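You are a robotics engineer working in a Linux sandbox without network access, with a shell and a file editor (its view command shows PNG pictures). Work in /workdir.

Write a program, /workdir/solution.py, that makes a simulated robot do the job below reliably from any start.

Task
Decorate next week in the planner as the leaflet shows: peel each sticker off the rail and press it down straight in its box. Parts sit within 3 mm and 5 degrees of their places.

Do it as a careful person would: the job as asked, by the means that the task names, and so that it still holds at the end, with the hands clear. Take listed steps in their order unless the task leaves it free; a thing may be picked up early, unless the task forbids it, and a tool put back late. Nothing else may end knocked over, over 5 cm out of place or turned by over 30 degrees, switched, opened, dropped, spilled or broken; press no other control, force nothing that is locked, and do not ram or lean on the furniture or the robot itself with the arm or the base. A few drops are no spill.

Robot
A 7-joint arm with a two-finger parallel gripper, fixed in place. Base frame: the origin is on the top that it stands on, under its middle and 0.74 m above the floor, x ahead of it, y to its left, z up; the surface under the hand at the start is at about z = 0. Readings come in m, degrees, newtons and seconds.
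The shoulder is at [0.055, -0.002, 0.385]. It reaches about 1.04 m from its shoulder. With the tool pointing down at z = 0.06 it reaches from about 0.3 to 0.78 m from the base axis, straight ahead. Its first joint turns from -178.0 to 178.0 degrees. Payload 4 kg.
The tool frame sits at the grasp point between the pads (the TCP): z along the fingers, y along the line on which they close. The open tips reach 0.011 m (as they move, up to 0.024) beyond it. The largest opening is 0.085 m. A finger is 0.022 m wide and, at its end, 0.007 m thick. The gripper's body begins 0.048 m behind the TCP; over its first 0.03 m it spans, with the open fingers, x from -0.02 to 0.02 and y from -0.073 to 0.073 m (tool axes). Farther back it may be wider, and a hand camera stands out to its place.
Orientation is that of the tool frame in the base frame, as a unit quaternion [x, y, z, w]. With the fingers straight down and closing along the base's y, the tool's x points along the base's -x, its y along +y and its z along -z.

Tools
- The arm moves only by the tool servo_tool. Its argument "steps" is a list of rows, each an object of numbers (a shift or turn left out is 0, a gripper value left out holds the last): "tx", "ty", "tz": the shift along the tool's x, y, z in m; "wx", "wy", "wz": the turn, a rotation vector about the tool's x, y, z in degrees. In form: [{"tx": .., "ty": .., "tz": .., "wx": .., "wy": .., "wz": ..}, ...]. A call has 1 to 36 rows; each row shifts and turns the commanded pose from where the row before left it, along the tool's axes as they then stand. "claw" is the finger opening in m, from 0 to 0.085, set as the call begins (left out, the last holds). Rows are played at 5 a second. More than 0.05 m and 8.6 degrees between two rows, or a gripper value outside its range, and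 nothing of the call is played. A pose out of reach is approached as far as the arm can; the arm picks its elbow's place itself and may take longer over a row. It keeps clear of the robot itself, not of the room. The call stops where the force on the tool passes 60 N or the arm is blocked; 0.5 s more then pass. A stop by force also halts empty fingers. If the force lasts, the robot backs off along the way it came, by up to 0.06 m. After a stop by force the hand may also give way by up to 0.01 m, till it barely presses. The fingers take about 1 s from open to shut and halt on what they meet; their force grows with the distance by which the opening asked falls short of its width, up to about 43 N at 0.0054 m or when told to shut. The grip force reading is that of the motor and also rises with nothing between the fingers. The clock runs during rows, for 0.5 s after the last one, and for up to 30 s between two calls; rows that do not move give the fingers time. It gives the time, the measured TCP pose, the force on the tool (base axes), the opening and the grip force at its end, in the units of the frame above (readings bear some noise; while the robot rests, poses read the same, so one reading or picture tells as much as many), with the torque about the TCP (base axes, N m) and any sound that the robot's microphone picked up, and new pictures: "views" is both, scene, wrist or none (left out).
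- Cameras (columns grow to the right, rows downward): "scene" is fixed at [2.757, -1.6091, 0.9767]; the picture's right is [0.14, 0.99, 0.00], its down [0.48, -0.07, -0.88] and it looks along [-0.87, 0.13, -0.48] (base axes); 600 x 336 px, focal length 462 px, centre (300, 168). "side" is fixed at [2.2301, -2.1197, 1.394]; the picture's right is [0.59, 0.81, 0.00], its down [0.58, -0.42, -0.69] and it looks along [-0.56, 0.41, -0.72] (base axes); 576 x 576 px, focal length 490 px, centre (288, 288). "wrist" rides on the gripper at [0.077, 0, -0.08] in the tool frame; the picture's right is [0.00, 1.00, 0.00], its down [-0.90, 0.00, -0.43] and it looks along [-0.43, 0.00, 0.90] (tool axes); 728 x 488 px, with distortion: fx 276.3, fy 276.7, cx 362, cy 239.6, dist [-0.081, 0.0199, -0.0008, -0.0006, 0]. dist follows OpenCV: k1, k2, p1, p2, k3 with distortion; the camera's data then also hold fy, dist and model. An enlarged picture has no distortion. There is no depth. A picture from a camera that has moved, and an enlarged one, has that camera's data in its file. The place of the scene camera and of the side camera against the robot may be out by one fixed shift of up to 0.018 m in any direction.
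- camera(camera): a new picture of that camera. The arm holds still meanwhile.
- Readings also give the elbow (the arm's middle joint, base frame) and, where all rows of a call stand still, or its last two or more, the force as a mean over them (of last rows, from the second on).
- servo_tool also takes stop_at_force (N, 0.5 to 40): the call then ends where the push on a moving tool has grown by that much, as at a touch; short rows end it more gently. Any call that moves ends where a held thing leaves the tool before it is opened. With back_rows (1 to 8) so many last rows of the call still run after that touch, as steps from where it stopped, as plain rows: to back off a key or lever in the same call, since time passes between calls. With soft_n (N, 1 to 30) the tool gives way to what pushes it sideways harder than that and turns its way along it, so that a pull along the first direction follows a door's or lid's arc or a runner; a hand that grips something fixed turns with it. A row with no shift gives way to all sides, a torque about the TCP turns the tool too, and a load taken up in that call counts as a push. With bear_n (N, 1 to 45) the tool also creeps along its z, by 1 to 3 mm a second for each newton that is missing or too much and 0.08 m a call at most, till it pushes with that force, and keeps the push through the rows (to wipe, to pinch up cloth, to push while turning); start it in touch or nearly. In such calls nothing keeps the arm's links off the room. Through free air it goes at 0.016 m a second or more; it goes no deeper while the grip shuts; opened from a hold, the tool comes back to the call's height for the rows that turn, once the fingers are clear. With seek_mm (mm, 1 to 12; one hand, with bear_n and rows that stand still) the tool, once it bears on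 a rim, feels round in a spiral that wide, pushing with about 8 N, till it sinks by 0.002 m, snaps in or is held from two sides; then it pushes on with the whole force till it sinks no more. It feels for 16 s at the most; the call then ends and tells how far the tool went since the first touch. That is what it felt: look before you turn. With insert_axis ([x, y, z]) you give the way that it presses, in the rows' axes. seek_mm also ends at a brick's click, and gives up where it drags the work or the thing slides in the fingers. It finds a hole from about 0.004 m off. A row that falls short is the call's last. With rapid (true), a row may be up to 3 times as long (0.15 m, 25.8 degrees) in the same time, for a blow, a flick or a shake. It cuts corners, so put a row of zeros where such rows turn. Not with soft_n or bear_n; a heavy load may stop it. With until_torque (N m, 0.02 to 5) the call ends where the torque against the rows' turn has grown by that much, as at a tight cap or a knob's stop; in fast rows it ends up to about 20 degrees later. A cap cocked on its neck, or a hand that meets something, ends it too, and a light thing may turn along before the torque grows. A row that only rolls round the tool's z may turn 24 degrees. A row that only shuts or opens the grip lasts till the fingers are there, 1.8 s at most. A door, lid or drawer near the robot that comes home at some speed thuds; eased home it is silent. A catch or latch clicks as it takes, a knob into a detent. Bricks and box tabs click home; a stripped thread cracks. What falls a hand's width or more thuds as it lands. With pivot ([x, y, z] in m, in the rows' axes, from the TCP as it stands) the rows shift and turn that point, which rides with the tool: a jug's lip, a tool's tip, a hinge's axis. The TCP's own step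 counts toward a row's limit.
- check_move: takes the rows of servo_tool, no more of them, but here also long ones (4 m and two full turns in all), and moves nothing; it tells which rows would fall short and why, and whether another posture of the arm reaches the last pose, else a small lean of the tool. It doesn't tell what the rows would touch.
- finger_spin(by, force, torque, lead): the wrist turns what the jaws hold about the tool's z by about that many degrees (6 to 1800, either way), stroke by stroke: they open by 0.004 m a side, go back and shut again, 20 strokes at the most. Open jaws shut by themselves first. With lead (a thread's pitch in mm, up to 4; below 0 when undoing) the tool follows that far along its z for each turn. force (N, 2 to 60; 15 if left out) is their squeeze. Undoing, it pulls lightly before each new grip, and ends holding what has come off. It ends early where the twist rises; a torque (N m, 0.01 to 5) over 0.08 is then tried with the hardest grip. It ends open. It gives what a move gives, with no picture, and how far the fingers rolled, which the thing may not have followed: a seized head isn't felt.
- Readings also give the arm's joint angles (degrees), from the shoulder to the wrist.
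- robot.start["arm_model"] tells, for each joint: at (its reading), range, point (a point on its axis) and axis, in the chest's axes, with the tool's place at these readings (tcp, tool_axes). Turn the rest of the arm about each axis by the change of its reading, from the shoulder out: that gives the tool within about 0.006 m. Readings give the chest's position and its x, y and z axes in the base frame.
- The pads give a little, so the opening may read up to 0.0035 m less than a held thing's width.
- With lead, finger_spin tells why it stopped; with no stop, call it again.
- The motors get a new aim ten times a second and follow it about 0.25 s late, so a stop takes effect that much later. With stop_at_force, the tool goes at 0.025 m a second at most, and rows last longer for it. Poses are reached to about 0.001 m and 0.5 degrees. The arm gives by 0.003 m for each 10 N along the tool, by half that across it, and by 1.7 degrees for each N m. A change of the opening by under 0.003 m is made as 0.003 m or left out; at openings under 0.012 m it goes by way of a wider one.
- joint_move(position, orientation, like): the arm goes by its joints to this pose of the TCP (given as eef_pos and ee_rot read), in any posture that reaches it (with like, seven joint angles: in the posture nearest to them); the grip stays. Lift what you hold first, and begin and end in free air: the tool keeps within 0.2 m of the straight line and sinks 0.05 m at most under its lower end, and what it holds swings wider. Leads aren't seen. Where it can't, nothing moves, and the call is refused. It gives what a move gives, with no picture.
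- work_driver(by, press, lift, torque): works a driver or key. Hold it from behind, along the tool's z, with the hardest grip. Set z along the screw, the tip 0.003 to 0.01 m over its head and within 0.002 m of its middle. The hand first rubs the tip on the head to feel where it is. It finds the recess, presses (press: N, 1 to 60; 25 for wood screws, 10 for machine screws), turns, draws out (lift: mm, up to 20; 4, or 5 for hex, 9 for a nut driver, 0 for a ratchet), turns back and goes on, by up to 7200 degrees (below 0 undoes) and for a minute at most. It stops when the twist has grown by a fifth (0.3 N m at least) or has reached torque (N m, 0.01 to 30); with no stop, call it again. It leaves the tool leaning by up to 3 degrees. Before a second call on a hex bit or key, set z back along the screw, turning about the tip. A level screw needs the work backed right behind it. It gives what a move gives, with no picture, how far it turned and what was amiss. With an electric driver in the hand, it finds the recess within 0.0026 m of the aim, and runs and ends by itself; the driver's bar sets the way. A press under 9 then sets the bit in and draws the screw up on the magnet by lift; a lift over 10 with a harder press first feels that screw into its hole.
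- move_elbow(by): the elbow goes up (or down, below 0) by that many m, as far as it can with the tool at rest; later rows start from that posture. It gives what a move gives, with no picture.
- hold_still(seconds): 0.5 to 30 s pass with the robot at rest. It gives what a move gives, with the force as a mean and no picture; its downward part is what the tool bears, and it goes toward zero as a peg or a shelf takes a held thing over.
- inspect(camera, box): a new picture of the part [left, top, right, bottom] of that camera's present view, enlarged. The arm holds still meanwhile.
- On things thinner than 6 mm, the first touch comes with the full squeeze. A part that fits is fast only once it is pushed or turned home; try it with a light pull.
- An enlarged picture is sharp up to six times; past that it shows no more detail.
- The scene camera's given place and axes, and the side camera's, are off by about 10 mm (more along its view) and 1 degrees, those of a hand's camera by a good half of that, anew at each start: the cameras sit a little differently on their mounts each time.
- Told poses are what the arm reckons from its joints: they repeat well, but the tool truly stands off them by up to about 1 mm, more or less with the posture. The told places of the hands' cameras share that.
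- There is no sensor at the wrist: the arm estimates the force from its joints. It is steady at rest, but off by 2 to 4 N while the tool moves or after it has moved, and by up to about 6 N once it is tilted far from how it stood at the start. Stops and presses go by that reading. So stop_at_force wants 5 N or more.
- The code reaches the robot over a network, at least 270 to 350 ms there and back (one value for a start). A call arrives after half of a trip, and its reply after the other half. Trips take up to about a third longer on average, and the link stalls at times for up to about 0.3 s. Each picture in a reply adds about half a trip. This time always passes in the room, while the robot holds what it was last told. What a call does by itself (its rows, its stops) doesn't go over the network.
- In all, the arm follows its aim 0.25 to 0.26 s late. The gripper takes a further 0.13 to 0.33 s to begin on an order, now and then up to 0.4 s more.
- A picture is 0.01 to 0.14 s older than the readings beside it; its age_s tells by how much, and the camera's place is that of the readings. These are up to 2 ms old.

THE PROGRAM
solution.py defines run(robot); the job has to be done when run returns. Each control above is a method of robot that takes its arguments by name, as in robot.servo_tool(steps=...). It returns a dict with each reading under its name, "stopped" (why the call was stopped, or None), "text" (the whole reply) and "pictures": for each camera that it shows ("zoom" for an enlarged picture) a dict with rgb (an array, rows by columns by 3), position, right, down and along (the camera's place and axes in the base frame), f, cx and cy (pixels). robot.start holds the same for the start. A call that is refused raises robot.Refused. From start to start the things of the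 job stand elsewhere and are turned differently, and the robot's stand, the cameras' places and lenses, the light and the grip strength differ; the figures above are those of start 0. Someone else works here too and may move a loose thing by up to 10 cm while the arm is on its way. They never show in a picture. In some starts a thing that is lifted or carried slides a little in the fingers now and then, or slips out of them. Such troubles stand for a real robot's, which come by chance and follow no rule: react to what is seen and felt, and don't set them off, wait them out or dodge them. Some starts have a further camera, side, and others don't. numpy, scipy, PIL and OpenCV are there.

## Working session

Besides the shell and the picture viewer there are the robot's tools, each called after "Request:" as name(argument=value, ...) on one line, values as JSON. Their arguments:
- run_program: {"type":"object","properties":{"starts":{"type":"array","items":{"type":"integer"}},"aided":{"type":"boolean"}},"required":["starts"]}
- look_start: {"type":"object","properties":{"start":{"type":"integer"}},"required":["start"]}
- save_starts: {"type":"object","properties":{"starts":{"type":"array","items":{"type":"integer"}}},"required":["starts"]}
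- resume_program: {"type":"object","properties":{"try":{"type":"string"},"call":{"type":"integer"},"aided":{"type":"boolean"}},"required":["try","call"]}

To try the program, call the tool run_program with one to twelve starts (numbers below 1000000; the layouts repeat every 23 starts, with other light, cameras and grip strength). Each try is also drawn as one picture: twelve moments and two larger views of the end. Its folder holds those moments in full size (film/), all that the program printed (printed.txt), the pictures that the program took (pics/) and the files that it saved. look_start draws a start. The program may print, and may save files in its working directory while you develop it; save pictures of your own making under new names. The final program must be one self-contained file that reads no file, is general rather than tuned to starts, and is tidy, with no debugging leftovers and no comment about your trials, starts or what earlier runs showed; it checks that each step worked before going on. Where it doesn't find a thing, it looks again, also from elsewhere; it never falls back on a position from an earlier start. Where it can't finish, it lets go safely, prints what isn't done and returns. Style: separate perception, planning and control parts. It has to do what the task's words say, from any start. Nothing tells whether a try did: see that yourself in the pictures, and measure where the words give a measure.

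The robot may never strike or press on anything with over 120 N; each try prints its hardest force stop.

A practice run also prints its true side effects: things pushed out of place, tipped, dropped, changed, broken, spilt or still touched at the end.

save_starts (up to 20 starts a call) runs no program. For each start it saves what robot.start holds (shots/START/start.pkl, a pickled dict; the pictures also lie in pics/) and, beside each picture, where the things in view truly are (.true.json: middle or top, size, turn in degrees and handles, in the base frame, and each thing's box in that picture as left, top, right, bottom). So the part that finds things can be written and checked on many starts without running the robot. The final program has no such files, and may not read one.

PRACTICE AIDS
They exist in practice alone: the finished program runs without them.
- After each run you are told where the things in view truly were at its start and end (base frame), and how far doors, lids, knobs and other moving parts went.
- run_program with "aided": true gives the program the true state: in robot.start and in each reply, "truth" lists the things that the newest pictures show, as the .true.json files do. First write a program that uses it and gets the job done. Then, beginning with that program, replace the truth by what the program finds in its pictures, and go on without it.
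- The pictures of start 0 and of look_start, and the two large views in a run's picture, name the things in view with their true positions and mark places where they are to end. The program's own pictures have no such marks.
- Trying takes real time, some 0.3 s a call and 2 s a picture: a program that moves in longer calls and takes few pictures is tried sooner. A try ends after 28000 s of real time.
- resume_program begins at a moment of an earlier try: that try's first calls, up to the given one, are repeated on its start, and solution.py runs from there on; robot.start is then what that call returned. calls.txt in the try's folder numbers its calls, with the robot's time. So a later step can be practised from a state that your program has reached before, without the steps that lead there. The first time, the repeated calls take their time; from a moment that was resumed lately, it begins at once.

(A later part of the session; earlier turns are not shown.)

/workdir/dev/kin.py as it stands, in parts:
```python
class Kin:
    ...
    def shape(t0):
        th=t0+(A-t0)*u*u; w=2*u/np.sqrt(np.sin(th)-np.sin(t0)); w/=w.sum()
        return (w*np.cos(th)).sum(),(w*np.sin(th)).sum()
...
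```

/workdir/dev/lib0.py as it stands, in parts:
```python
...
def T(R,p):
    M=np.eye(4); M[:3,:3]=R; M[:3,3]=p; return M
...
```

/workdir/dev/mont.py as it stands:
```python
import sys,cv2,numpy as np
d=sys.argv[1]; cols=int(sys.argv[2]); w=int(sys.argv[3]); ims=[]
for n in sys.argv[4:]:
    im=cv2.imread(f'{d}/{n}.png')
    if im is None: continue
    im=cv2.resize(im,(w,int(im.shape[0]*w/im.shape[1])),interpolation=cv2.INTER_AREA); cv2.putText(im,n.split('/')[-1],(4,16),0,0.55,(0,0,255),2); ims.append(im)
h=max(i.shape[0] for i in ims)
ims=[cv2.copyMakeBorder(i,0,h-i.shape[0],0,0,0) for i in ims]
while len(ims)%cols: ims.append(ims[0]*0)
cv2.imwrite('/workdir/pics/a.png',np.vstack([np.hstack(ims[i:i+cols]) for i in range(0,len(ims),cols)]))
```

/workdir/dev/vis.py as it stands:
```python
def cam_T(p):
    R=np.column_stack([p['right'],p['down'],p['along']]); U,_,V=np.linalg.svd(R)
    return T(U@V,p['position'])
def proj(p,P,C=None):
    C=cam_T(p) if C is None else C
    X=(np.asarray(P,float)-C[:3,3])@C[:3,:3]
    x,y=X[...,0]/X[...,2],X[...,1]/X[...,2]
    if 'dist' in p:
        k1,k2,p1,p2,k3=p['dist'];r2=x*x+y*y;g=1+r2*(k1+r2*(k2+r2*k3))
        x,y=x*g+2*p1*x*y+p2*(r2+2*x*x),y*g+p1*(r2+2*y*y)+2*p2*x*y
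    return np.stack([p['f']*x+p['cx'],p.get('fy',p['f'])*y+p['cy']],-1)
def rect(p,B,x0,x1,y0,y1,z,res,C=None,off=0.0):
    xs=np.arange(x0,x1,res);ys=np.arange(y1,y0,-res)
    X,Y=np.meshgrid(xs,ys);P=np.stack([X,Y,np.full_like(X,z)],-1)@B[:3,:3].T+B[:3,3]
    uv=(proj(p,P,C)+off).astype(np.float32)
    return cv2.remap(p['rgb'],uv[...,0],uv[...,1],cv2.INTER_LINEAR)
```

View /workdir/pics/a.png

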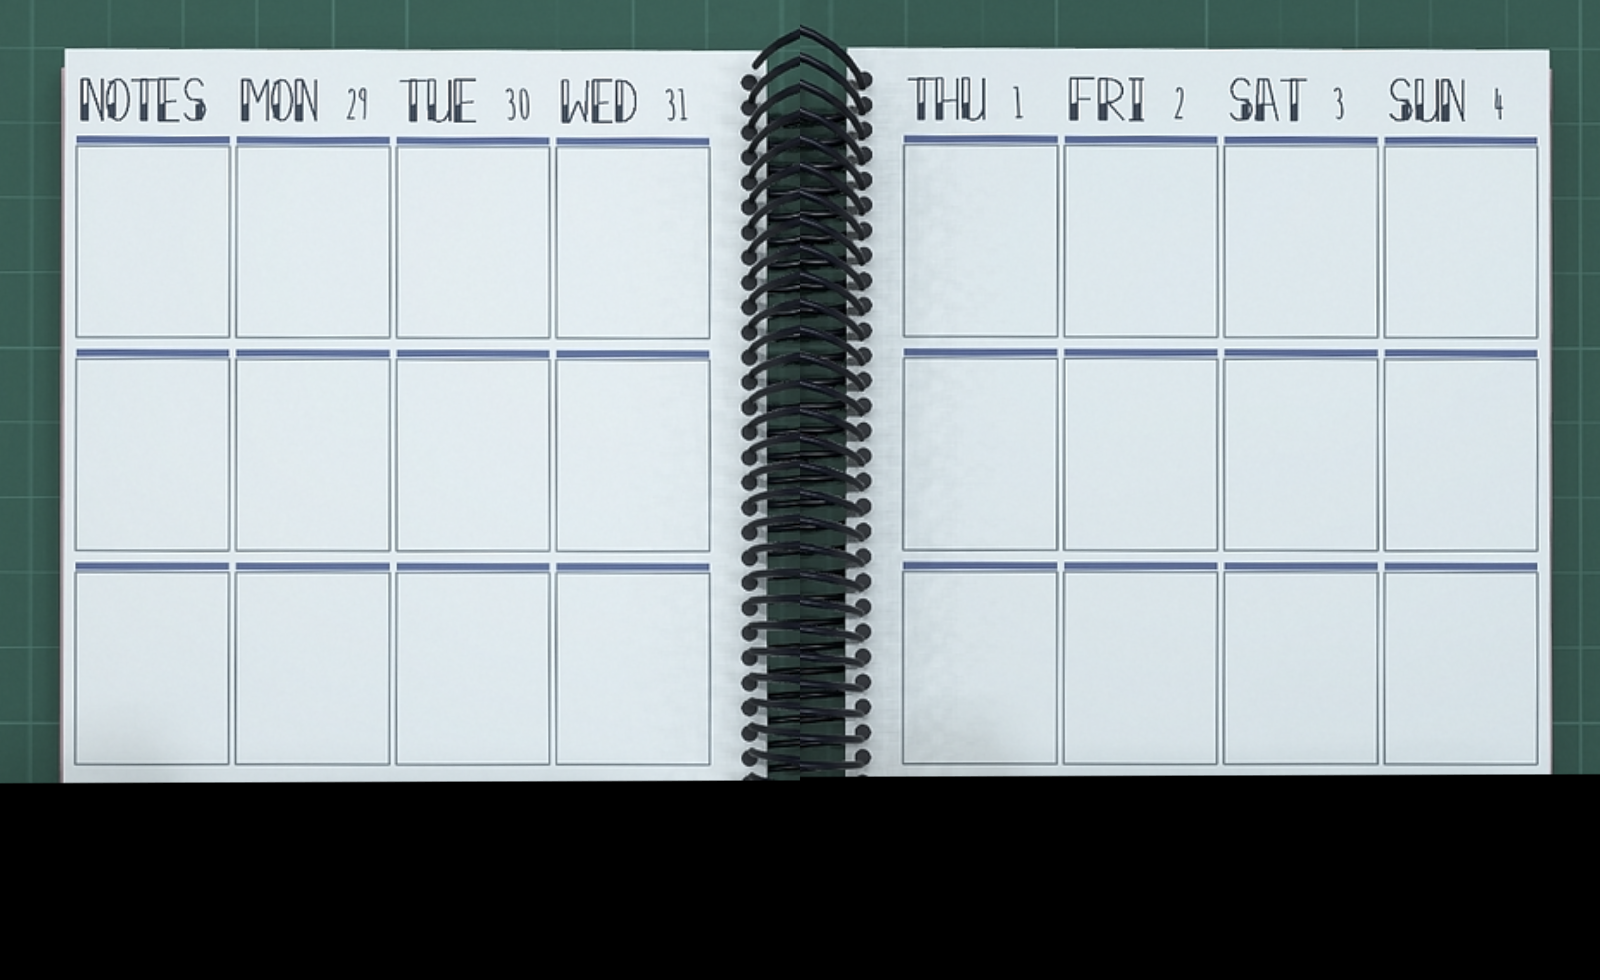

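```bash
cd /workdir/dev; cat > t5.py <<'E'
exec(open('lib0.py').read()); exec(open('vis.py').read())
from scipy.signal import find_peaks
B=T(np.eye(3),[0.52,0.048,0])
def prof(n,xr,yr,axis,run='017_start16'):
    d=pickle.load(open(f'../runs/{run}/{n}.pkl','rb')); res=0.0001
    im=rect(d['pic'],B,xr[0],xr[1],yr[0],yr[1],0.02,res).astype(float).mean(2)
    p=im.mean(0) if axis=='x' else im.mean(1)
    c=np.arange(xr[0],xr[1],res) if axis=='x' else np.arange(yr[1],yr[0],-res)
    bg=cv2.GaussianBlur(cv2.dilate(p[None].astype(np.float32),np.ones((1,61))),(0,0),20)[0]
    dk=1-p/np.maximum(bg,1)
    pk,pr=find_peaks(dk,prominence=0.04,width=1)
    print(n,axis,' '.join('%.2f(%.2f,w%.1f)'%(np.interp((l+r)/2,np.arange(len(c)),c)*1000,dk[k],w/10) for k,l,r,w in zip(pk,pr['left_ips'],pr['right_ips'],pr['widths'])))
prof('z1',(-0.184,-0.018),(0.0,0.02),'x')
prof('z2',(0.022,0.186),(0.0,0.02),'x')
prof('z1',(-0.11,-0.09),(-0.072,0.09),'y')
prof('z1',(-0.13,-0.115),(-0.072,0.09),'y')
prof('z2',(0.115,0.13),(-0.072,0.09),'y')
prof('v1',(-0.05,-0.03),(-0.11,0.09),'y')
prof('v2',(0.15,0.17),(-0.11,0.09),'y')
prof('v1',(-0.184,0.186),(-0.082,-0.077),'x')
prof('v1',(-0.184,0.186),(-0.062,-0.057),'x')
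prof('v2',(-0.184,0.186),(-0.082,-0.077),'x')
prof('v2',(-0.184,0.186),(-0.062,-0.057),'x')
E
python t5.py; python mont.py ../runs/005_start16 2 728 leaf leafz topLz railz
```

```text
z1 x -182.80(0.07,w1.2) -181.15(0.45,w0.6) -145.18(0.08,w2.8) -142.78(0.45,w0.6) -141.10(0.44,w0.7) -139.22(0.06,w2.0) -104.69(0.07,w2.0) -102.69(0.42,w0.7) -101.01(0.40,w0.8) -98.71(0.07,w2.9) -62.75(0.48,w0.6) -61.05(0.48,w0.6) -59.01(0.06,w1.9) -25.00(0.08,w2.8) -22.68(0.41,w0.8)
z2 x 25.74(0.39,w0.8) 28.57(0.05,w3.8) 61.92(0.08,w2.8) 64.21(0.43,w0.8) 65.91(0.42,w0.8) 68.16(0.09,w2.8) 104.19(0.48,w0.6) 105.89(0.51,w0.6) 107.96(0.08,w2.0) 142.42(0.06,w1.7) 144.32(0.45,w0.6) 146.02(0.46,w0.6) 148.45(0.06,w3.3) 184.26(0.45,w0.6)
z1 y 87.31(0.49,w0.3) 87.00(0.50,w1.8) 85.52(0.30,w0.5) 83.11(0.05,w2.8) 39.82(0.06,w2.5) 37.67(0.35,w0.8) 34.07(0.48,w0.4) 33.78(0.52,w1.7) 32.32(0.33,w0.4) -15.66(0.38,w0.7) -17.25(0.07,w1.2) -19.54(0.51,w1.9) -21.11(0.36,w0.4) -66.68(0.05,w2.8) -69.03(0.35,w0.8)
z1 y 86.95(0.58,w1.8) 86.76(0.53,w0.3) 85.49(0.36,w0.4) 39.81(0.05,w2.6) 37.71(0.41,w0.6) 36.08(0.07,w1.2) 34.27(0.57,w0.3) 33.82(0.57,w1.8) 32.25(0.42,w0.3) 29.93(0.06,w3.2) -15.59(0.43,w0.6) -17.23(0.08,w1.4) -19.15(0.55,w0.3) -19.45(0.55,w1.8) -20.82(0.39,w0.4) -23.28(0.08,w2.8) -67.05(0.05,w2.0) -68.98(0.42,w0.7)
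z2 y 87.14(0.58,w1.8) 85.65(0.40,w0.5) 83.08(0.05,w3.0) 40.24(0.06,w3.3) 37.76(0.42,w0.7) 36.19(0.08,w1.2) 33.82(0.55,w1.9) 32.38(0.41,w0.3) 30.00(0.06,w3.2) -13.60(0.06,w1.8) -15.53(0.45,w0.6) -17.15(0.08,w1.4) -19.11(0.56,w0.3) -19.39(0.57,w1.8) -20.77(0.43,w0.4) -23.09(0.08,w2.4) -68.90(0.50,w0.6)
v1 y 86.70(0.53,w2.2) 37.61(0.22,w1.3) 33.34(0.55,w2.3) -15.55(0.21,w1.4) -19.78(0.54,w2.4) -69.03(0.24,w1.0) -74.47(0.24,w1.4) -106.69(0.21,w1.1)
v2 y 86.89(0.54,w2.2) 37.77(0.24,w1.0) 33.59(0.56,w2.3) -15.55(0.17,w1.4) -19.62(0.55,w2.1) -69.18(0.16,w1.4) -74.53(0.21,w1.1) -106.69(0.32,w0.8)
v1 x -141.30(0.25,w1.1) -104.66(0.45,w3.6) -97.23(0.60,w2.5) -89.56(0.43,w3.6) -62.90(0.20,w1.1) -61.20(0.37,w0.8) -22.73(0.22,w1.4) -12.56(0.67,w3.4) -6.29(0.70,w3.8) 6.75(0.80,w5.5) 14.05(0.63,w3.8) 23.75(0.21,w1.3) 102.15(0.15,w1.3) 103.98(0.19,w1.2) 181.75(0.23,w1.3)
v1 x -181.30(0.31,w0.8) -142.84(0.16,w1.1) -142.19(0.18,w2.9) -102.01(0.20,w2.9) -62.86(0.23,w0.8) -61.36(0.27,w0.9) -22.64(0.30,w0.9) -12.55(0.51,w3.6) -6.22(0.73,w4.3) 6.67(0.75,w5.4) 13.93(0.52,w3.5) 23.85(0.25,w1.0) 62.20(0.25,w0.8) 63.80(0.33,w0.9) 101.94(0.18,w0.9) 103.73(0.29,w0.9) 141.79(0.25,w0.9) 143.60(0.22,w1.0) 181.59(0.26,w0.9)
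v2 x -140.50(0.31,w1.0) -61.77(0.34,w0.9) -59.89(0.19,w1.3) -21.12(0.28,w1.2) -12.60(0.72,w5.9) -3.91(0.70,w5.7) 8.76(0.75,w4.7) 15.37(0.57,w3.6) 25.46(0.20,w1.5) 94.92(0.48,w3.8) 102.42(0.67,w2.5) 110.17(0.46,w3.9) 184.42(0.20,w1.4)
v2 x -180.61(0.22,w1.3) -142.00(0.19,w1.0) -140.26(0.24,w0.9) -101.78(0.16,w1.5) -99.78(0.24,w1.0) -61.54(0.44,w0.9) -59.84(0.21,w1.0) -21.02(0.24,w1.3) -12.61(0.53,w5.8) -3.21(0.64,w6.7) 8.53(0.73,w5.2) 15.58(0.48,w3.5) 25.36(0.26,w1.2) 64.11(0.23,w1.4) 65.86(0.20,w0.8) 104.00(0.23,w1.0) 105.97(0.31,w0.8) 144.15(0.38,w0.8) 146.24(0.24,w0.8) 184.47(0.25,w1.0)
```

View /workdir/pics/a.png

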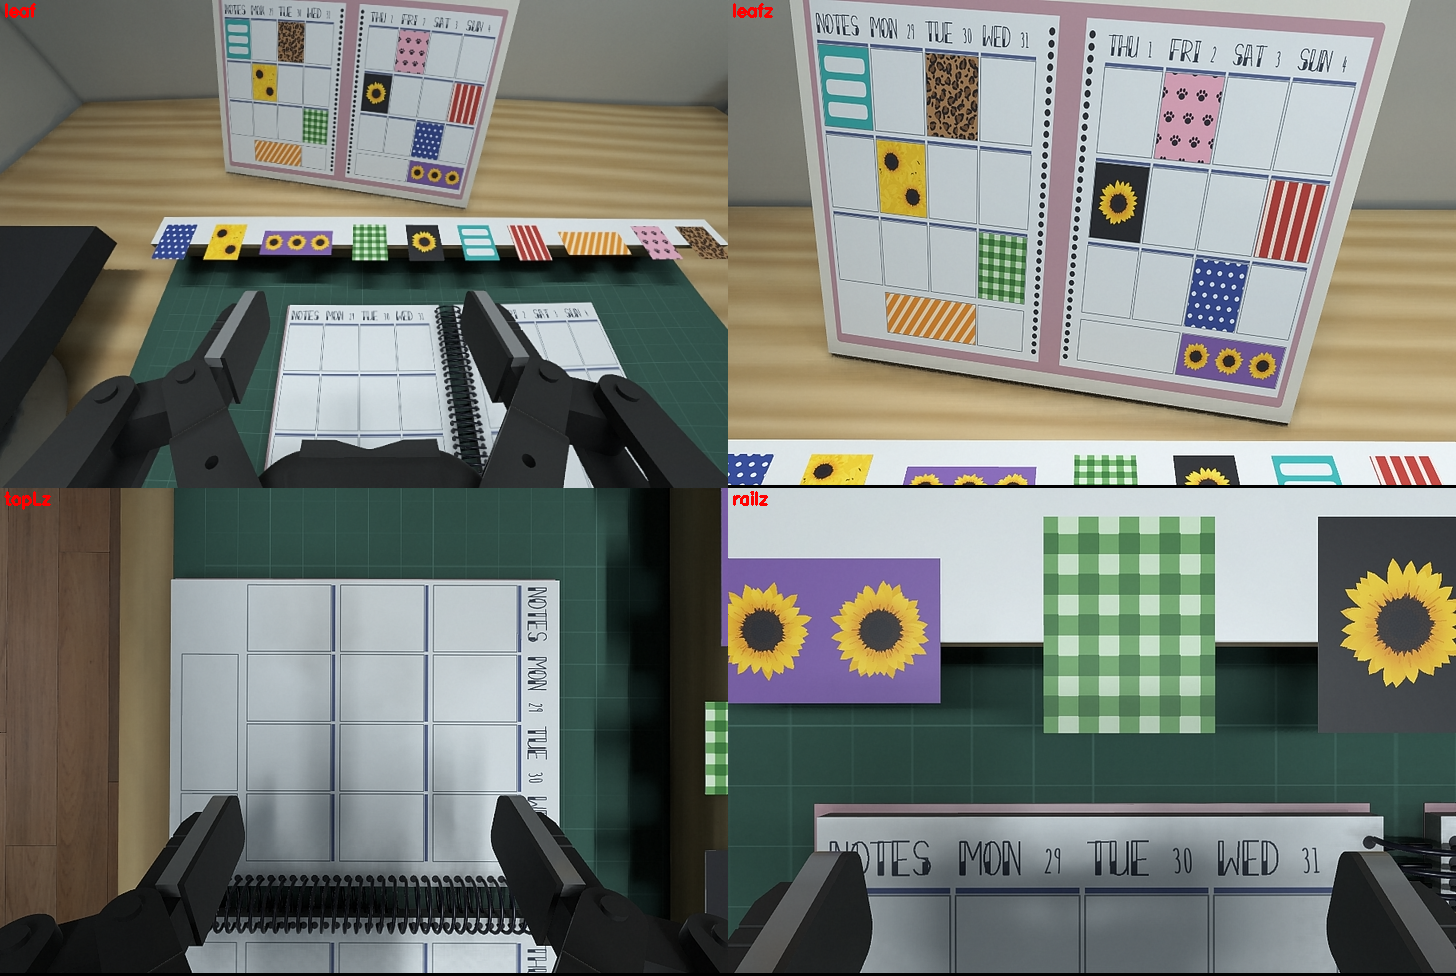

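```bash
mkdir -p /workdir/src && cd /workdir/src
cat > a_head.py <<'E'
"""Decorate the planner as the leaflet shows.

The file has four parts: geometry and what is known of the things, perception (pictures to places),
planning (places to tool poses) and control (moves, checks and the job itself).
All lengths are in metres, all angles in degrees unless a name says otherwise.
"""
import itertools
from dataclasses import dataclass, field

import cv2
import numpy as np
from scipy.optimize import least_squares, linear_sum_assignment, minimize
from scipy.spatial.transform import Rotation


# ======================================================================================================
# Geometry
# ======================================================================================================

def frame(rotation, origin=(0.0, 0.0, 0.0)):
    pose = np.eye(4)
    pose[:3, :3] = rotation
    pose[:3, 3] = origin
    return pose


def shift(x=0.0, y=0.0, z=0.0):
    return frame(np.eye(3), (x, y, z))


def turn(axis, degrees):
    return frame(Rotation.from_euler(axis, degrees, degrees=True).as_matrix())


def level(x, y, z, yaw):
    return shift(x, y, z) @ turn("z", yaw)


def nudge(values):
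    """A frame from a shift and a rotation vector (radians)."""
    return frame(Rotation.from_rotvec(values[3:6]).as_matrix(), values[:3])


def inverse(pose):
    return frame(pose[:3, :3].T, -pose[:3, :3].T @ pose[:3, 3])


def apply(pose, points):
    return np.asarray(points, float) @ pose[:3, :3].T + pose[:3, 3]


def yaw_of(pose):
    return float(np.degrees(np.arctan2(pose[1, 0], pose[0, 0])))


def apart(a, b):
    """Distance and angle between two frames."""
    angle = Rotation.from_matrix(a[:3, :3].T @ b[:3, :3]).magnitude()
    return float(np.linalg.norm(a[:3, 3] - b[:3, 3])), float(np.degrees(angle))


def between(a, b, share):
    rotation = Rotation.from_matrix(a[:3, :3].T @ b[:3, :3]).as_rotvec() * share
    return frame(a[:3, :3] @ Rotation.from_rotvec(rotation).as_matrix(), a[:3, 3] + (b[:3, 3] - a[:3, 3]) * share)


def subdivide(start, goals, step, angle):
    """Poses along straight lines through the goals, at most a step and an angle apart."""
    poses = []
    for goal in goals:
        distance, rotation = apart(start, goal)
        count = max(1, int(np.ceil(max(distance / step, rotation / angle))))
        poses += [between(start, goal, (i + 1) / count) for i in range(count)]
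        start = goal
    return poses


def plane_grid(half_x, half_y, pitch):
    """Points of the plane z = 0 around its origin, laid out as the pixels of an upright picture."""
    columns, rows = round(half_x / pitch), round(half_y / pitch)
    x, y = np.meshgrid(np.arange(-columns, columns + 1) * pitch, np.arange(rows, -rows - 1, -1) * pitch)
    return np.stack([x, y, np.zeros_like(x)], -1)
E
cd ../dev; cat > t6.py <<'E'
exec(open('lib0.py').read()); exec(open('vis.py').read())
d=pickle.load(open('../runs/005_start16/leafz.pkl','rb')); p=d['pic']
print([t for t in d['truth'] if 'leaf' in t['name']])
d=pickle.load(open('../runs/005_start16/leaf.pkl','rb'))
print([t for t in d['truth'] if 'leaf' in t['name'] or 'planner' in t['name'] or 'board' in t['name']])
import json,glob
for s in (0,1,2,5):
  for t in json.load(open(f'../shots/{s}/pics/000_scene.true.json')) if isinstance(json.load(open(f'../shots/{s}/pics/000_scene.true.json')),list) else json.load(open(f'../shots/{s}/pics/000_scene.true.json'))['things']:
    if 'sticker' not in t['name'] or 'board' in t['name']: print(s,t)
E
python t6.py
```

```text
[{'name': 'layout leaflet', 'centre': [0.4, 0.465, 0.133], 'size': [0.42, 0.193, 0.265], 'yaw': -12.0, 'tilt': 0, 'foot_top_z': [0.0, 0.265]}]
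[{'name': 'open weekly planner', 'centre': [0.52, 0.048, 0.024], 'size': [0.384, 0.232, 0.029], 'yaw': 0.0, 'tilt': 0, 'foot_top_z': [0.009, 0.038]}, {'name': 'sticker board', 'centre': [0.52, 0.09, 0.04], 'size': [0.72, 0.32, 0.079], 'yaw': 0.0, 'tilt': 0, 'foot_top_z': [0.0, 0.079]}, {'name': 'layout leaflet', 'centre': [0.4, 0.465, 0.133], 'size': [0.42, 0.193, 0.265], 'yaw': -12.0, 'tilt': 0, 'foot_top_z': [0.0, 0.265]}]
0 {'name': 'open weekly planner', 'centre': [0.52, -0.402, 0.024], 'size': [0.384, 0.232, 0.029], 'yaw': 0.0, 'tilt': 0, 'foot_top_z': [0.009, 0.038], 'box': [434, 95, 505, 125]}
0 {'name': 'sticker board', 'centre': [0.52, -0.36, 0.04], 'size': [0.72, 0.32, 0.079], 'yaw': 0.0, 'tilt': 0, 'foot_top_z': [0.0, 0.079], 'box': [423, 76, 541, 140]}
1 {'name': 'sticker board', 'centre': [0.53, 0.36, 0.04], 'size': [0.72, 0.32, 0.079], 'yaw': -180.0, 'tilt': 0, 'foot_top_z': [0.0, 0.079], 'box': [93, 127, 234, 263]}
1 {'name': 'open weekly planner', 'centre': [0.53, 0.402, 0.024], 'size': [0.384, 0.232, 0.029], 'yaw': -180.0, 'tilt': 0, 'foot_top_z': [0.009, 0.038], 'box': [136, 158, 218, 231]}
1 {'name': 'layout leaflet', 'centre': [0.471, -0.022, 0.133], 'size': [0.42, 0.193, 0.265], 'yaw': -163.0, 'tilt': 0, 'foot_top_z': [0.0, 0.265], 'box': [66, 97, 151, 193]}
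2 {'name': 'open weekly planner', 'centre': [0.334, 0.402, 0.024], 'size': [0.384, 0.232, 0.029], 'yaw': 45.0, 'tilt': 0, 'foot_top_z': [0.009, 0.038], 'box': [423, 167, 497, 197]}
2 {'name': 'sticker board', 'centre': [0.304, 0.431, 0.04], 'size': [0.72, 0.32, 0.079], 'yaw': 45.0, 'tilt': 0, 'foot_top_z': [0.0, 0.079], 'box': [452, 161, 530, 203]}
5 {'name': 'layout leaflet', 'centre': [0.543, -0.003, 0.133], 'size': [0.42, 0.193, 0.265], 'yaw': -3.0, 'tilt': 0, 'foot_top_z': [0.0, 0.265], 'box': [61, 104, 166, 207]}
5 {'name': 'sticker board', 'centre': [0.52, -0.31, 0.04], 'size': [0.72, 0.32, 0.079], 'yaw': 0.0, 'tilt': 0, 'foot_top_z': [0.0, 0.079], 'box': [96, 125, 236, 266]}
5 {'name': 'open weekly planner', 'centre': [0.52, -0.352, 0.024], 'size': [0.384, 0.232, 0.029], 'yaw': 0.0, 'tilt': 0, 'foot_top_z': [0.009, 0.038], 'box': [139, 157, 221, 232]}
```

```bash
cd /workdir/src && cat > b_things.py <<'E'


# ======================================================================================================
# What is known of the things
# ======================================================================================================

# The planner's frame lies on the open pages, at the middle of the spiral, with y toward the headings.
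PAGE_HEIGHT = 0.020
PAGES_HALF = (0.1865, 0.1115)
SPIRAL_HALF_WIDTH, SPIRAL_RISE = 0.016, 0.018
MAT_HALF_LENGTH = 0.36
COLUMNS = tuple(side * (0.0434 + 0.04 * i) for side, i in [(-1, 3), (-1, 2), (-1, 1), (-1, 0), (1, 0), (1, 1), (1, 2), (1, 3)])
HEADINGS = ("NOTES", "MON", "TUE", "WED", "THU", "FRI", "SAT", "SUN")
ROWS = (0.0616, 0.0083, -0.0450)
STRIP_ROW = -0.0906
TALL, WIDE, SMALL = (0.038, 0.048), (0.078, 0.032), (0.038, 0.032)

# The rail's frame lies on its top, at the middle of its front edge.
RAIL_FROM_PLANNER = shift(0.0, 0.160, 0.059)
RAIL_HALF_LENGTH, RAIL_DEPTH = 0.345, 0.04

# The leaflet's frame lies on its face, at the middle of the pictured planner.
LEAFLET_LEAN, LEAFLET_MIDDLE_HEIGHT = 70.0, 0.13

# The fingers' shut ends lie this far beyond the TCP.
TIP_REACH = 0.024
PAD_HALF_WIDTH = 0.011


@dataclass(frozen=True)
class Box:
    name: str
    x: float
    y: float
    size: tuple

    @property
    def place(self):
        return shift(self.x, self.y)

    def covers(self, points, margin=0.0):
        return ((np.abs(points[..., 0] - self.x) < self.size[0] / 2 + margin)
                & (np.abs(points[..., 1] - self.y) < self.size[1] / 2 + margin))


BOXES = [Box(f"{heading} row {row + 1}", x, y, TALL)
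         for heading, x in zip(HEADINGS, COLUMNS) for row, y in enumerate(ROWS)]
BOXES += [Box(f"{HEADINGS[i]}-{HEADINGS[i + 1]} strip", (COLUMNS[i] + COLUMNS[i + 1]) / 2, STRIP_ROW, WIDE) for i in (1, 4, 6)]
BOXES += [Box("WED strip", COLUMNS[3], STRIP_ROW, SMALL)]


def gripper_blocks(opening):
    """The gripper as convex blocks, each given by its corners in the tool frame."""
    g = opening / 2
    sections = [  # per block: (z, half size in x, inner y, outer y) at its two ends
        [(TIP_REACH, 0.011, g, g + 0.0072), (-0.014, 0.011, g, g + 0.0072)],
        [(0.012, 0.008, g, g + 0.012), (-0.022, 0.0135, g, g + 0.019)],
        [(-0.018, 0.0195, g, g + 0.026), (-0.066, 0.0195, 0.0, g / 2 + 0.064)],
    ]
    blocks = [np.array([(sx * half, side * y, z) for z, half, inner, outer in ends for sx in (-1, 1) for y in (inner, outer)])
              for ends in sections for side in (-1, 1)]
    blocks.append(np.array(list(itertools.product((-0.0195, 0.0195), (-0.066, 0.066), (-0.064, -0.1)))))
    return blocks
E
cat > c_view.py <<'E'


# ======================================================================================================
# Perception
# ======================================================================================================

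class Mount:
    """How the wrist camera truly sits against its told place."""

    def __init__(self):
        self.values = np.zeros(6)

    @property
    def error(self):
        return nudge(self.values)


class View:
    """A picture that can be read at points in space."""

    def __init__(self, picture, mount=None, tool=None, opening=0.0):
        self.rgb = np.asarray(picture["rgb"], np.float32)
        u, _, vt = np.linalg.svd(np.column_stack([picture["right"], picture["down"], picture["along"]]))
        self.told = frame(u @ vt, picture["position"])
        self.focal = np.array([picture["f"], picture.get("fy", picture["f"])], float)
        self.centre = np.array([picture["cx"], picture["cy"]], float)
        self.distortion = np.array(picture.get("dist", np.zeros(5)), float)
        self.mount = mount or Mount()
        self.tool = tool
        self.clear = self._clear_of_gripper(opening)

    @property
    def pose(self):
        return self.told @ self.mount.error

    def pixels(self, points):
        local = apply(inverse(self.pose), points)
        depth = np.maximum(local[..., 2], 1e-3)
        x, y = np.clip(local[..., 0] / depth, -4, 4), np.clip(local[..., 1] / depth, -4, 4)
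        k1, k2, p1, p2, k3 = self.distortion
        r2 = x * x + y * y
        gain = 1 + r2 * (k1 + r2 * (k2 + r2 * k3))
        bent = np.stack([x * gain + 2 * p1 * x * y + p2 * (r2 + 2 * x * x),
                         y * gain + p1 * (r2 + 2 * y * y) + 2 * p2 * x * y], -1)
        return np.where(local[..., 2:] > 1e-3, bent * self.focal + self.centre, -1e4)

    def read(self, points):
        """Colours at a 2D array of points, and whether the picture shows each point."""
        uv = self.pixels(points).astype(np.float32)
        return (cv2.remap(self.rgb, uv, None, cv2.INTER_LINEAR, borderMode=cv2.BORDER_REPLICATE),
                cv2.remap(self.clear, uv, None, cv2.INTER_NEAREST) > 0)

    def pixel_size(self, point):
        return float(np.linalg.norm(np.asarray(point) - self.pose[:3, 3]) / self.focal[0])

    def _clear_of_gripper(self, opening):
        hidden = np.zeros(self.rgb.shape[:2], np.uint8)
        if self.tool is not None:
            for block in gripper_blocks(opening):
                hull = cv2.convexHull(np.round(self.pixels(apply(self.tool, block))).astype(np.int32))
                cv2.fillConvexPoly(hidden, hull, 1)
            margin = 2 * round(self.focal[0] * (0.012 if self.mount.values.any() else 0.05)) + 1
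            hidden = cv2.dilate(hidden, np.ones((margin, margin), np.uint8))
        hidden[:2], hidden[-2:], hidden[:, :2], hidden[:, -2:] = 1, 1, 1, 1
        return 1 - hidden
E
cd ../dev; cat > ld.py <<'E'
import glob,pickle,sys,os,time
for _f in sorted(glob.glob('/workdir/src/[a-y]_*.py')): exec(compile(open(_f).read(),_f,'exec'))
np.set_printoptions(precision=4, suppress=True, linewidth=170)
def loadv(path,mount=None,opening=0.0):
    d=pickle.load(open(path,'rb'))
    tool=frame(Rotation.from_quat(d['ee_rot']).as_matrix(),d['eef_pos'])
    v=View(d['pic'],mount,tool,d.get('gap',opening)); v.truth=d.get('truth'); return v
def show(ims,cols=3,w=600,name='a'):
    out=[]
    for im in ims:
        im=np.clip(im,0,255).astype(np.uint8)
        if im.ndim==2: im=np.dstack([im]*3)
        out.append(cv2.resize(im,(w,max(1,int(im.shape[0]*w/im.shape[1]))),interpolation=cv2.INTER_AREA if w<im.shape[1] else cv2.INTER_LINEAR))
    h=max(i.shape[0] for i in out); out=[cv2.copyMakeBorder(i,0,h-i.shape[0]+2,0,2,0) for i in out]
    while len(out)%cols: out.append(out[0]*0)
    cv2.imwrite(f'/workdir/pics/{name}.png',np.vstack([np.hstack(out[i:i+cols]) for i in range(0,len(out),cols)])[:,:,::-1])
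E
cat > t7.py <<'E'
exec(open('ld.py').read())
ims=[]
for n,o in (('v1',0),('g24',0.024)):
    m=Mount(); m.values[0]=1e-9
    v=loadv(f'../runs/017_start16/{n}.pkl',m,o)
    im=cv2.resize(255*(v.rgb/255)**0.6,None,fx=2,fy=2)
    for b in gripper_blocks(o):
        cv2.polylines(im,[cv2.convexHull(np.round(2*v.pixels(apply(v.tool,b))+0.5).astype(np.int32))],True,(255,0,0),1)
    ims.append(im[480:])
    print(inverse(v.tool)@v.told)
show(ims,1,1456)
E
python t7.py
```

```text
[[ 0.0042 -0.9019 -0.4319  0.0765]
 [ 1.      0.0042  0.0009  0.0004]
 [ 0.0011 -0.4319  0.9019 -0.0816]
 [ 0.      0.      0.      1.    ]]
[[ 0.0017 -0.9024 -0.4309  0.0762]
 [ 1.      0.0015  0.0009  0.0001]
 [-0.0002 -0.4309  0.9024 -0.0815]
 [ 0.      0.      0.      1.    ]]
```

View /workdir/pics/a.png

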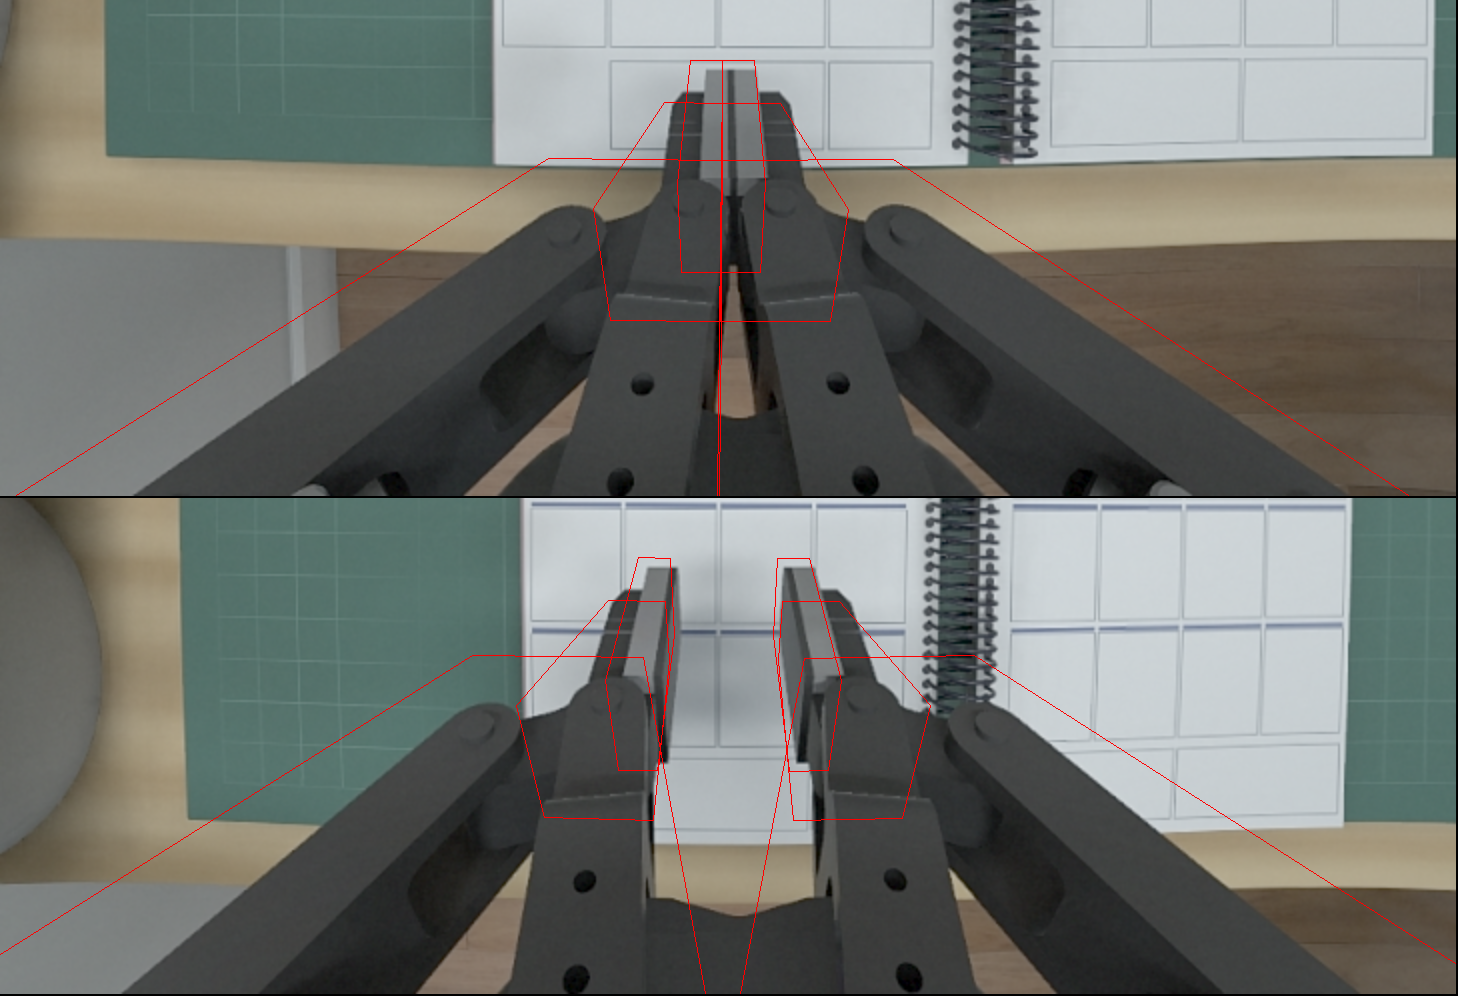

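```bash
cd /workdir/src && python - <<'E'
s=open('b_things.py').read()
a=s.index('    sections = [');b=s.index('    blocks = [np')
s=s[:a]+'''    sections = [  # per block: (z, half size in x, inner y, outer y) at its two ends
        [(TIP_REACH, 0.011, g, g + 0.0068), (-0.014, 0.011, g, g + 0.0068)],
        [(0.020, 0.0075, g, g + 0.0125), (-0.022, 0.0135, g, g + 0.016)],
        [(-0.012, 0.0195, g, g + 0.012), (-0.070, 0.0195, 0.0, g / 3 + 0.022)],
        [(-0.018, 0.0135, g + 0.010, g + 0.031), (-0.066, 0.0135, 0.02, g / 2 + 0.064)],
    ]
'''+s[b:]
s=s.replace("(-0.0195, 0.0195), (-0.066, 0.066), (-0.064, -0.1)","(-0.0195, 0.0195), (-0.064, 0.064), (-0.066, -0.09)")
open('b_things.py','w').write(s)
E
cat > d_search.py <<'E'


def tone(rgb, pitch=None):
    """Log brightness and two log colour ratios: a change of light or colour cast only adds to them."""
    r, g, b = np.moveaxis(np.log(np.asarray(rgb, np.float32) + 12), -1, 0)
    return np.stack([(r + g + b) / 7.5, r - g, b - (r + g) / 2], -1)


def ink(rgb, pitch):
    """How much darker each pixel is than the paper around it, up to the darkness of a printed line."""
    grey = rgb.mean(-1)
    size = 2 * round(0.004 / pitch) + 1
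    paper = cv2.morphologyEx(grey, cv2.MORPH_CLOSE, np.ones((size, size), np.uint8))
    return cv2.GaussianBlur(np.minimum(1 - grey / (paper + 1), 0.35), (0, 0), 1.0)[..., None]


class Pattern:
    """The expected look of a flat thing, to be searched for in a view."""

    def __init__(self, rgb, mask, pitch, describe):
        self.pitch, self.describe = pitch, describe
        self.features = describe(rgb.astype(np.float32), pitch)
        self.mask = mask.astype(np.float32)
        self.half = (np.array(mask.shape[::-1]) - 1) / 2 * pitch

    def scores(self, rgb, shown, least_share):
        """Normalised correlation at every offset, over the pixels that the view shows."""
        def slide(a, b):
            return cv2.matchTemplate(a, b, cv2.TM_CCORR)

        shown = shown.astype(np.float32)
        count = np.maximum(slide(shown, self.mask), 1)
        product = power = own_power = 0
        for seen, own in zip(np.moveaxis(self.describe(rgb, self.pitch), -1, 0), np.moveaxis(self.features, -1, 0)):
            seen, own = seen - seen.mean(), own - own.mean()
            seen_sum, own_sum = slide(seen * shown, self.mask), slide(shown, own * self.mask)
            product = product + slide(seen * shown, own * self.mask) - seen_sum * own_sum / count
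            power = power + slide(seen * seen * shown, self.mask) - seen_sum ** 2 / count
            own_power = own_power + slide(shown, own * own * self.mask) - own_sum ** 2 / count
        share = count / self.mask.sum()
        score = product / np.sqrt(np.maximum(power, 0.1 * own_power).clip(1e-6) * own_power.clip(1e-6))
        return np.where(share >= least_share, score * share ** 0.2, -1)

    def find(self, view, planes, reach, least_share=0.5):
        """The best (score, frame) within a reach (x, y) of the origins of the given planes."""
        grid = plane_grid(self.half[0] + reach[0], self.half[1] + reach[1], self.pitch)
        best = (-1.0, planes[0])
        for plane in planes:
            scores = self.scores(*view.read(apply(plane, grid)), least_share)
            row, column = np.unravel_index(np.argmax(scores), scores.shape)
            if scores[row, column] > best[0]:
                x, y = column - (scores.shape[1] - 1) / 2, (scores.shape[0] - 1) / 2 - row
                best = (float(scores[row, column]), plane @ shift(x * self.pitch, y * self.pitch))
        return best


def turned(pose, yaws):
    return [pose @ turn("z", yaw) for yaw in yaws]


class Print:
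    """The printed lines of the planner's pages."""

    PITCH, HALF = 0.0001, (0.2, 0.12)
    PAPER, LINE, BAND = (220, 220, 220), (105, 110, 120), (85, 100, 150)

    def __init__(self):
        columns, rows = (2 * round(half / self.PITCH) + 1 for half in self.HALF)
        sheet = np.full((rows, columns, 3), self.PAPER, np.uint8)
        for box in BOXES:
            w, h = box.size[0] / 2 + 0.00015, box.size[1] / 2
            cv2.rectangle(sheet, self._pixel(box.x - w, box.y + h), self._pixel(box.x + w, box.y - h), self.LINE, 4)
            if box.size == TALL:
                cv2.rectangle(sheet, self._pixel(box.x - w, box.y + h + 0.0023),
                              self._pixel(box.x + w, box.y + h + 0.0007), self.BAND, -1)
        self.levels = [sheet]
        for _ in range(5):
            self.levels.append(cv2.pyrDown(self.levels[-1]))

    def _pixel(self, x, y):
        return round((x + self.HALF[0]) / self.PITCH), round((self.HALF[1] - y) / self.PITCH)

    def read(self, points, blur):
        """Colours at a 2D array of page points, as blurred as pixels of that size show them."""
        index = int(np.clip(round(np.log2(blur / self.PITCH)), 0, len(self.levels) - 1))
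        uv = (points[..., :2] * (1, -1) + self.HALF) / (self.PITCH * 2 ** index)
        return cv2.remap(self.levels[index], uv.astype(np.float32), None, cv2.INTER_LINEAR,
                         borderMode=cv2.BORDER_REPLICATE).astype(np.float32)


PRINT = Print()


def on_pages(points):
    x, y = np.abs(points[..., 0]), np.abs(points[..., 1])
    return (x > SPIRAL_HALF_WIDTH) & (x < PAGES_HALF[0]) & (y < PAGES_HALF[1])


def covered(points, boxes, margin):
    hidden = np.zeros(points.shape[:-1], bool)
    for box in boxes:
        hidden |= box.covers(points, margin)
    return hidden


def mat_pattern(pitch):
    """White pages between two ends of a green mat."""
    grid = plane_grid(MAT_HALF_LENGTH - 0.03, PAGES_HALF[1] - 0.01, pitch)
    rgb = np.where(on_pages(grid)[..., None], (200, 203, 206), (50, 85, 75))
    return Pattern(cv2.GaussianBlur(rgb.astype(np.float32), (0, 0), 0.8), np.ones(grid.shape[:2]), pitch, tone)


def grid_pattern(filled, pitch=0.0015):
    """The boxes of the pages, but for those that hold a sticker."""
    grid = plane_grid(PAGES_HALF[0], PAGES_HALF[1], pitch)
    mask = (np.abs(grid[..., 0]) > 0.022) & (np.abs(grid[..., 0]) < 0.18) & (grid[..., 1] < 0.09) & (grid[..., 1] > -0.108)
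    return Pattern(PRINT.read(grid, pitch), mask & ~covered(grid, filled, 0.003), pitch, ink)


@dataclass
class LineMarks:
    """Where a view shows printed lines: rays from the camera, and the lines that they should meet."""
    told: np.ndarray
    rays: np.ndarray
    points: np.ndarray
    normals: np.ndarray
    spread: np.ndarray

    def misses(self, page, mount_error):
        camera = inverse(page) @ self.told @ mount_error
        directions = self.rays @ camera[:3, :3].T
        hits = camera[:3, 3] - directions * (camera[2, 3] / directions[:, 2])[:, None]
        return ((hits - self.points) * self.normals).sum(1)

    def both_ways(self):
        """How many marks there are on the scarcer of the two line directions."""
        upright = int((np.abs(self.normals[:, 0]) > 0.5).sum())
        return min(upright, len(self.normals) - upright)


def line_probes():
    """Middles and normals of short pieces of the boxes' left, right and upper lines."""
    probes = set()
    for box in BOXES:
        w, h = box.size[0] / 2, box.size[1] / 2
        for side, share in itertools.product((-1, 1), (-0.45, 0.45)):
            probes.add((round(box.x + side * (w + 0.001), 4), round(box.y + share * h, 4), 1, 0))
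        for x in np.arange(-w + 0.01, w, 0.019):
            probes.add((round(box.x + x, 4), round(box.y + h, 4), 0, 1))
            if box.size != TALL:
                probes.add((round(box.x + x, 4), round(box.y - h, 4), 0, 1))
    probes = np.array(sorted(probes))
    zeros = np.zeros((len(probes), 1))
    return np.hstack([probes[:, :2], zeros]), np.hstack([probes[:, 2:], zeros])


def mark_lines(view, page, filled, reach):
    """Find each printed line within a reach of where the page's frame puts it."""
    step, half_width = 0.0002, 18
    points, normals = line_probes()
    slack = round(reach / step)
    across = np.arange(-half_width - slack, half_width + slack + 1) * step
    tangents = normals[:, [1, 0, 2]]
    spots = (points[:, None, None] + normals[:, None, None] * across[None, None, :, None]
             + tangents[:, None, None] * np.linspace(-0.006, 0.006, 9)[None, :, None, None])
    flat = spots.reshape(-1, len(across), 3)
    colours, shown = view.read(apply(page, flat))
    shown = (shown & ~covered(flat, filled, 0.0003)).reshape(len(points), -1).all(1)
    profiles = np.log(colours.mean(-1) + 5).reshape(spots.shape[:3]).mean(1)
    slope = np.linspace(-1, 1, 2 * half_width + 1)
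    slope /= np.linalg.norm(slope)

    def detrend(rows):
        rows = rows - rows.mean(-1, keepdims=True)
        return rows - (rows @ slope)[..., None] * slope

    kept, offsets, spread = [], [], []
    for i in np.flatnonzero(shown):
        pixel = view.pixel_size(apply(page, points[i]))
        own = PRINT.read(spots[i, 4:5], pixel * 0.7).mean(-1)
        own = detrend(np.log(cv2.GaussianBlur(own, (0, 0), 0.4 * pixel / step)[0, slack:len(across) - slack] + 5))
        windows = detrend(np.lib.stride_tricks.sliding_window_view(profiles[i], len(own)))
        gains = windows @ own / (own @ own)
        scores = gains * np.linalg.norm(own) / (np.linalg.norm(windows, axis=1) + 1e-6)
        k = int(np.argmax(np.where((gains > 0.3) & (gains < 2.5), scores * np.minimum(gains, 1), -1)))
        if 0 < k < len(scores) - 1 and scores[k] > 0.8 and 0.3 < gains[k] < 2.5:
            kept.append(i)
            offsets.append((peak_of(gains, k) - slack) * step)
            spread.append(0.0001 + 0.15 * pixel)
    found = apply(inverse(view.pose) @ page, points[kept] + normals[kept] * np.array(offsets)[:, None])
    return LineMarks(view.told, found, points[kept], normals[kept], np.array(spread))


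def peak_of(values, index):
    """The place, finer than one sample, of the peak at or beside an index."""
    index = int(np.clip(index - 1 + np.argmax(values[index - 1:index + 2]), 1, len(values) - 2))
    before, middle, after = values[index - 1:index + 2]
    return index + float(np.clip((after - before) / (2 * max(2 * middle - before - after, 1e-9)), -1, 1))


def fit_page(view, page, filled, reaches=(0.004, 0.0015)):
    """The page's frame as this view shows it and the marks used, or (None, None) with too few lines."""
    marks = None
    for reach in reaches:
        marks = mark_lines(view, page, filled, reach)
        if marks.both_ways() < 4:
            return None, None

        def misfit(values):
            misses = marks.misses(page @ nudge(values), view.mount.error) / marks.spread
            return np.r_[misses, values[2:5] / (0.001, 0.003, 0.003)]

        fit = least_squares(misfit, np.zeros(6), loss="soft_l1", x_scale=0.001)
        page = page @ nudge(fit.x)
    return (page, marks) if np.median(np.abs(fit.fun[:-3])) < 2 else (None, None)
E
cd ../dev; cat > t8.py <<'E'
exec(open('ld.py').read())
import json
for s in range(24):
    st=pickle.load(open(f'../shots/{s}/start.pkl','rb'))
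    tr=None
    for c in st['pictures']:
        j=json.load(open(f'../shots/{s}/pics/000_{c}.true.json')); j=j if isinstance(j,list) else j['things']
        for t in j:
            if t['name']=='open weekly planner': tr=t
    out=[]
    for c,p in st['pictures'].items():
        tool=frame(Rotation.from_quat(st['ee_rot']).as_matrix(),st['eef_pos'])
        v=View(p,None,tool if c=='wrist' else None,0.085)
        t0=time.time()
        sc,P=mat_pattern(0.012).find(v,turned(shift(0,0,PAGE_HEIGHT),range(0,180,6)),(0.85,0.85),0.4)
        out.append('%s %.2f d=%3.0f a=%3.0f'%(c,sc,1000*np.linalg.norm(P[:2,3]-tr['centre'][:2]),(yaw_of(P)-tr['yaw']+90)%180-90))
    print(s,tr['centre'][:2],tr['yaw'],np.round(st['eef_pos'],2),' | '.join(out),'%.1fs'%(time.time()-t0))
E
python t8.py
```

```text
0 [0.52, -0.402] 0.0 [ 0.27 -0.48  0.29] scene 0.86 d=120 a=  0 | wrist 0.91 d=  7 a=  0 | side 0.93 d= 33 a=  0 0.2s
1 [0.53, 0.402] -180.0 [0.42 0.34 0.27] scene 0.95 d=  6 a=  0 | wrist 0.88 d= 12 a=  0 | side 0.89 d= 12 a=  0 0.2s
2 [0.334, 0.402] 45.0 [0.47 0.27 0.36] scene 0.51 d=1266 a=-81 | wrist 0.86 d= 14 a= -3 | side 0.93 d=  7 a=  3 0.2s
3 [0.53, 0.402] -180.0 [0.36 0.39 0.31] scene 0.94 d= 30 a=  0 | wrist 0.94 d=  6 a=  0 | side 0.94 d= 32 a=  0 0.2sTraceback (most recent call last):
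  File "/workdir/dev/t8.py", line 16, in <module>
    out.append('%s %.2f d=%3.0f a=%3.0f'%(c,sc,1000*np.linalg.norm(P[:2,3]-tr['centre'][:2]),(yaw_of(P)-tr['yaw']+90)%180-90))
                                                                           ~~^^^^^^^^^^
TypeError: 'NoneType' object is not subscriptable
```

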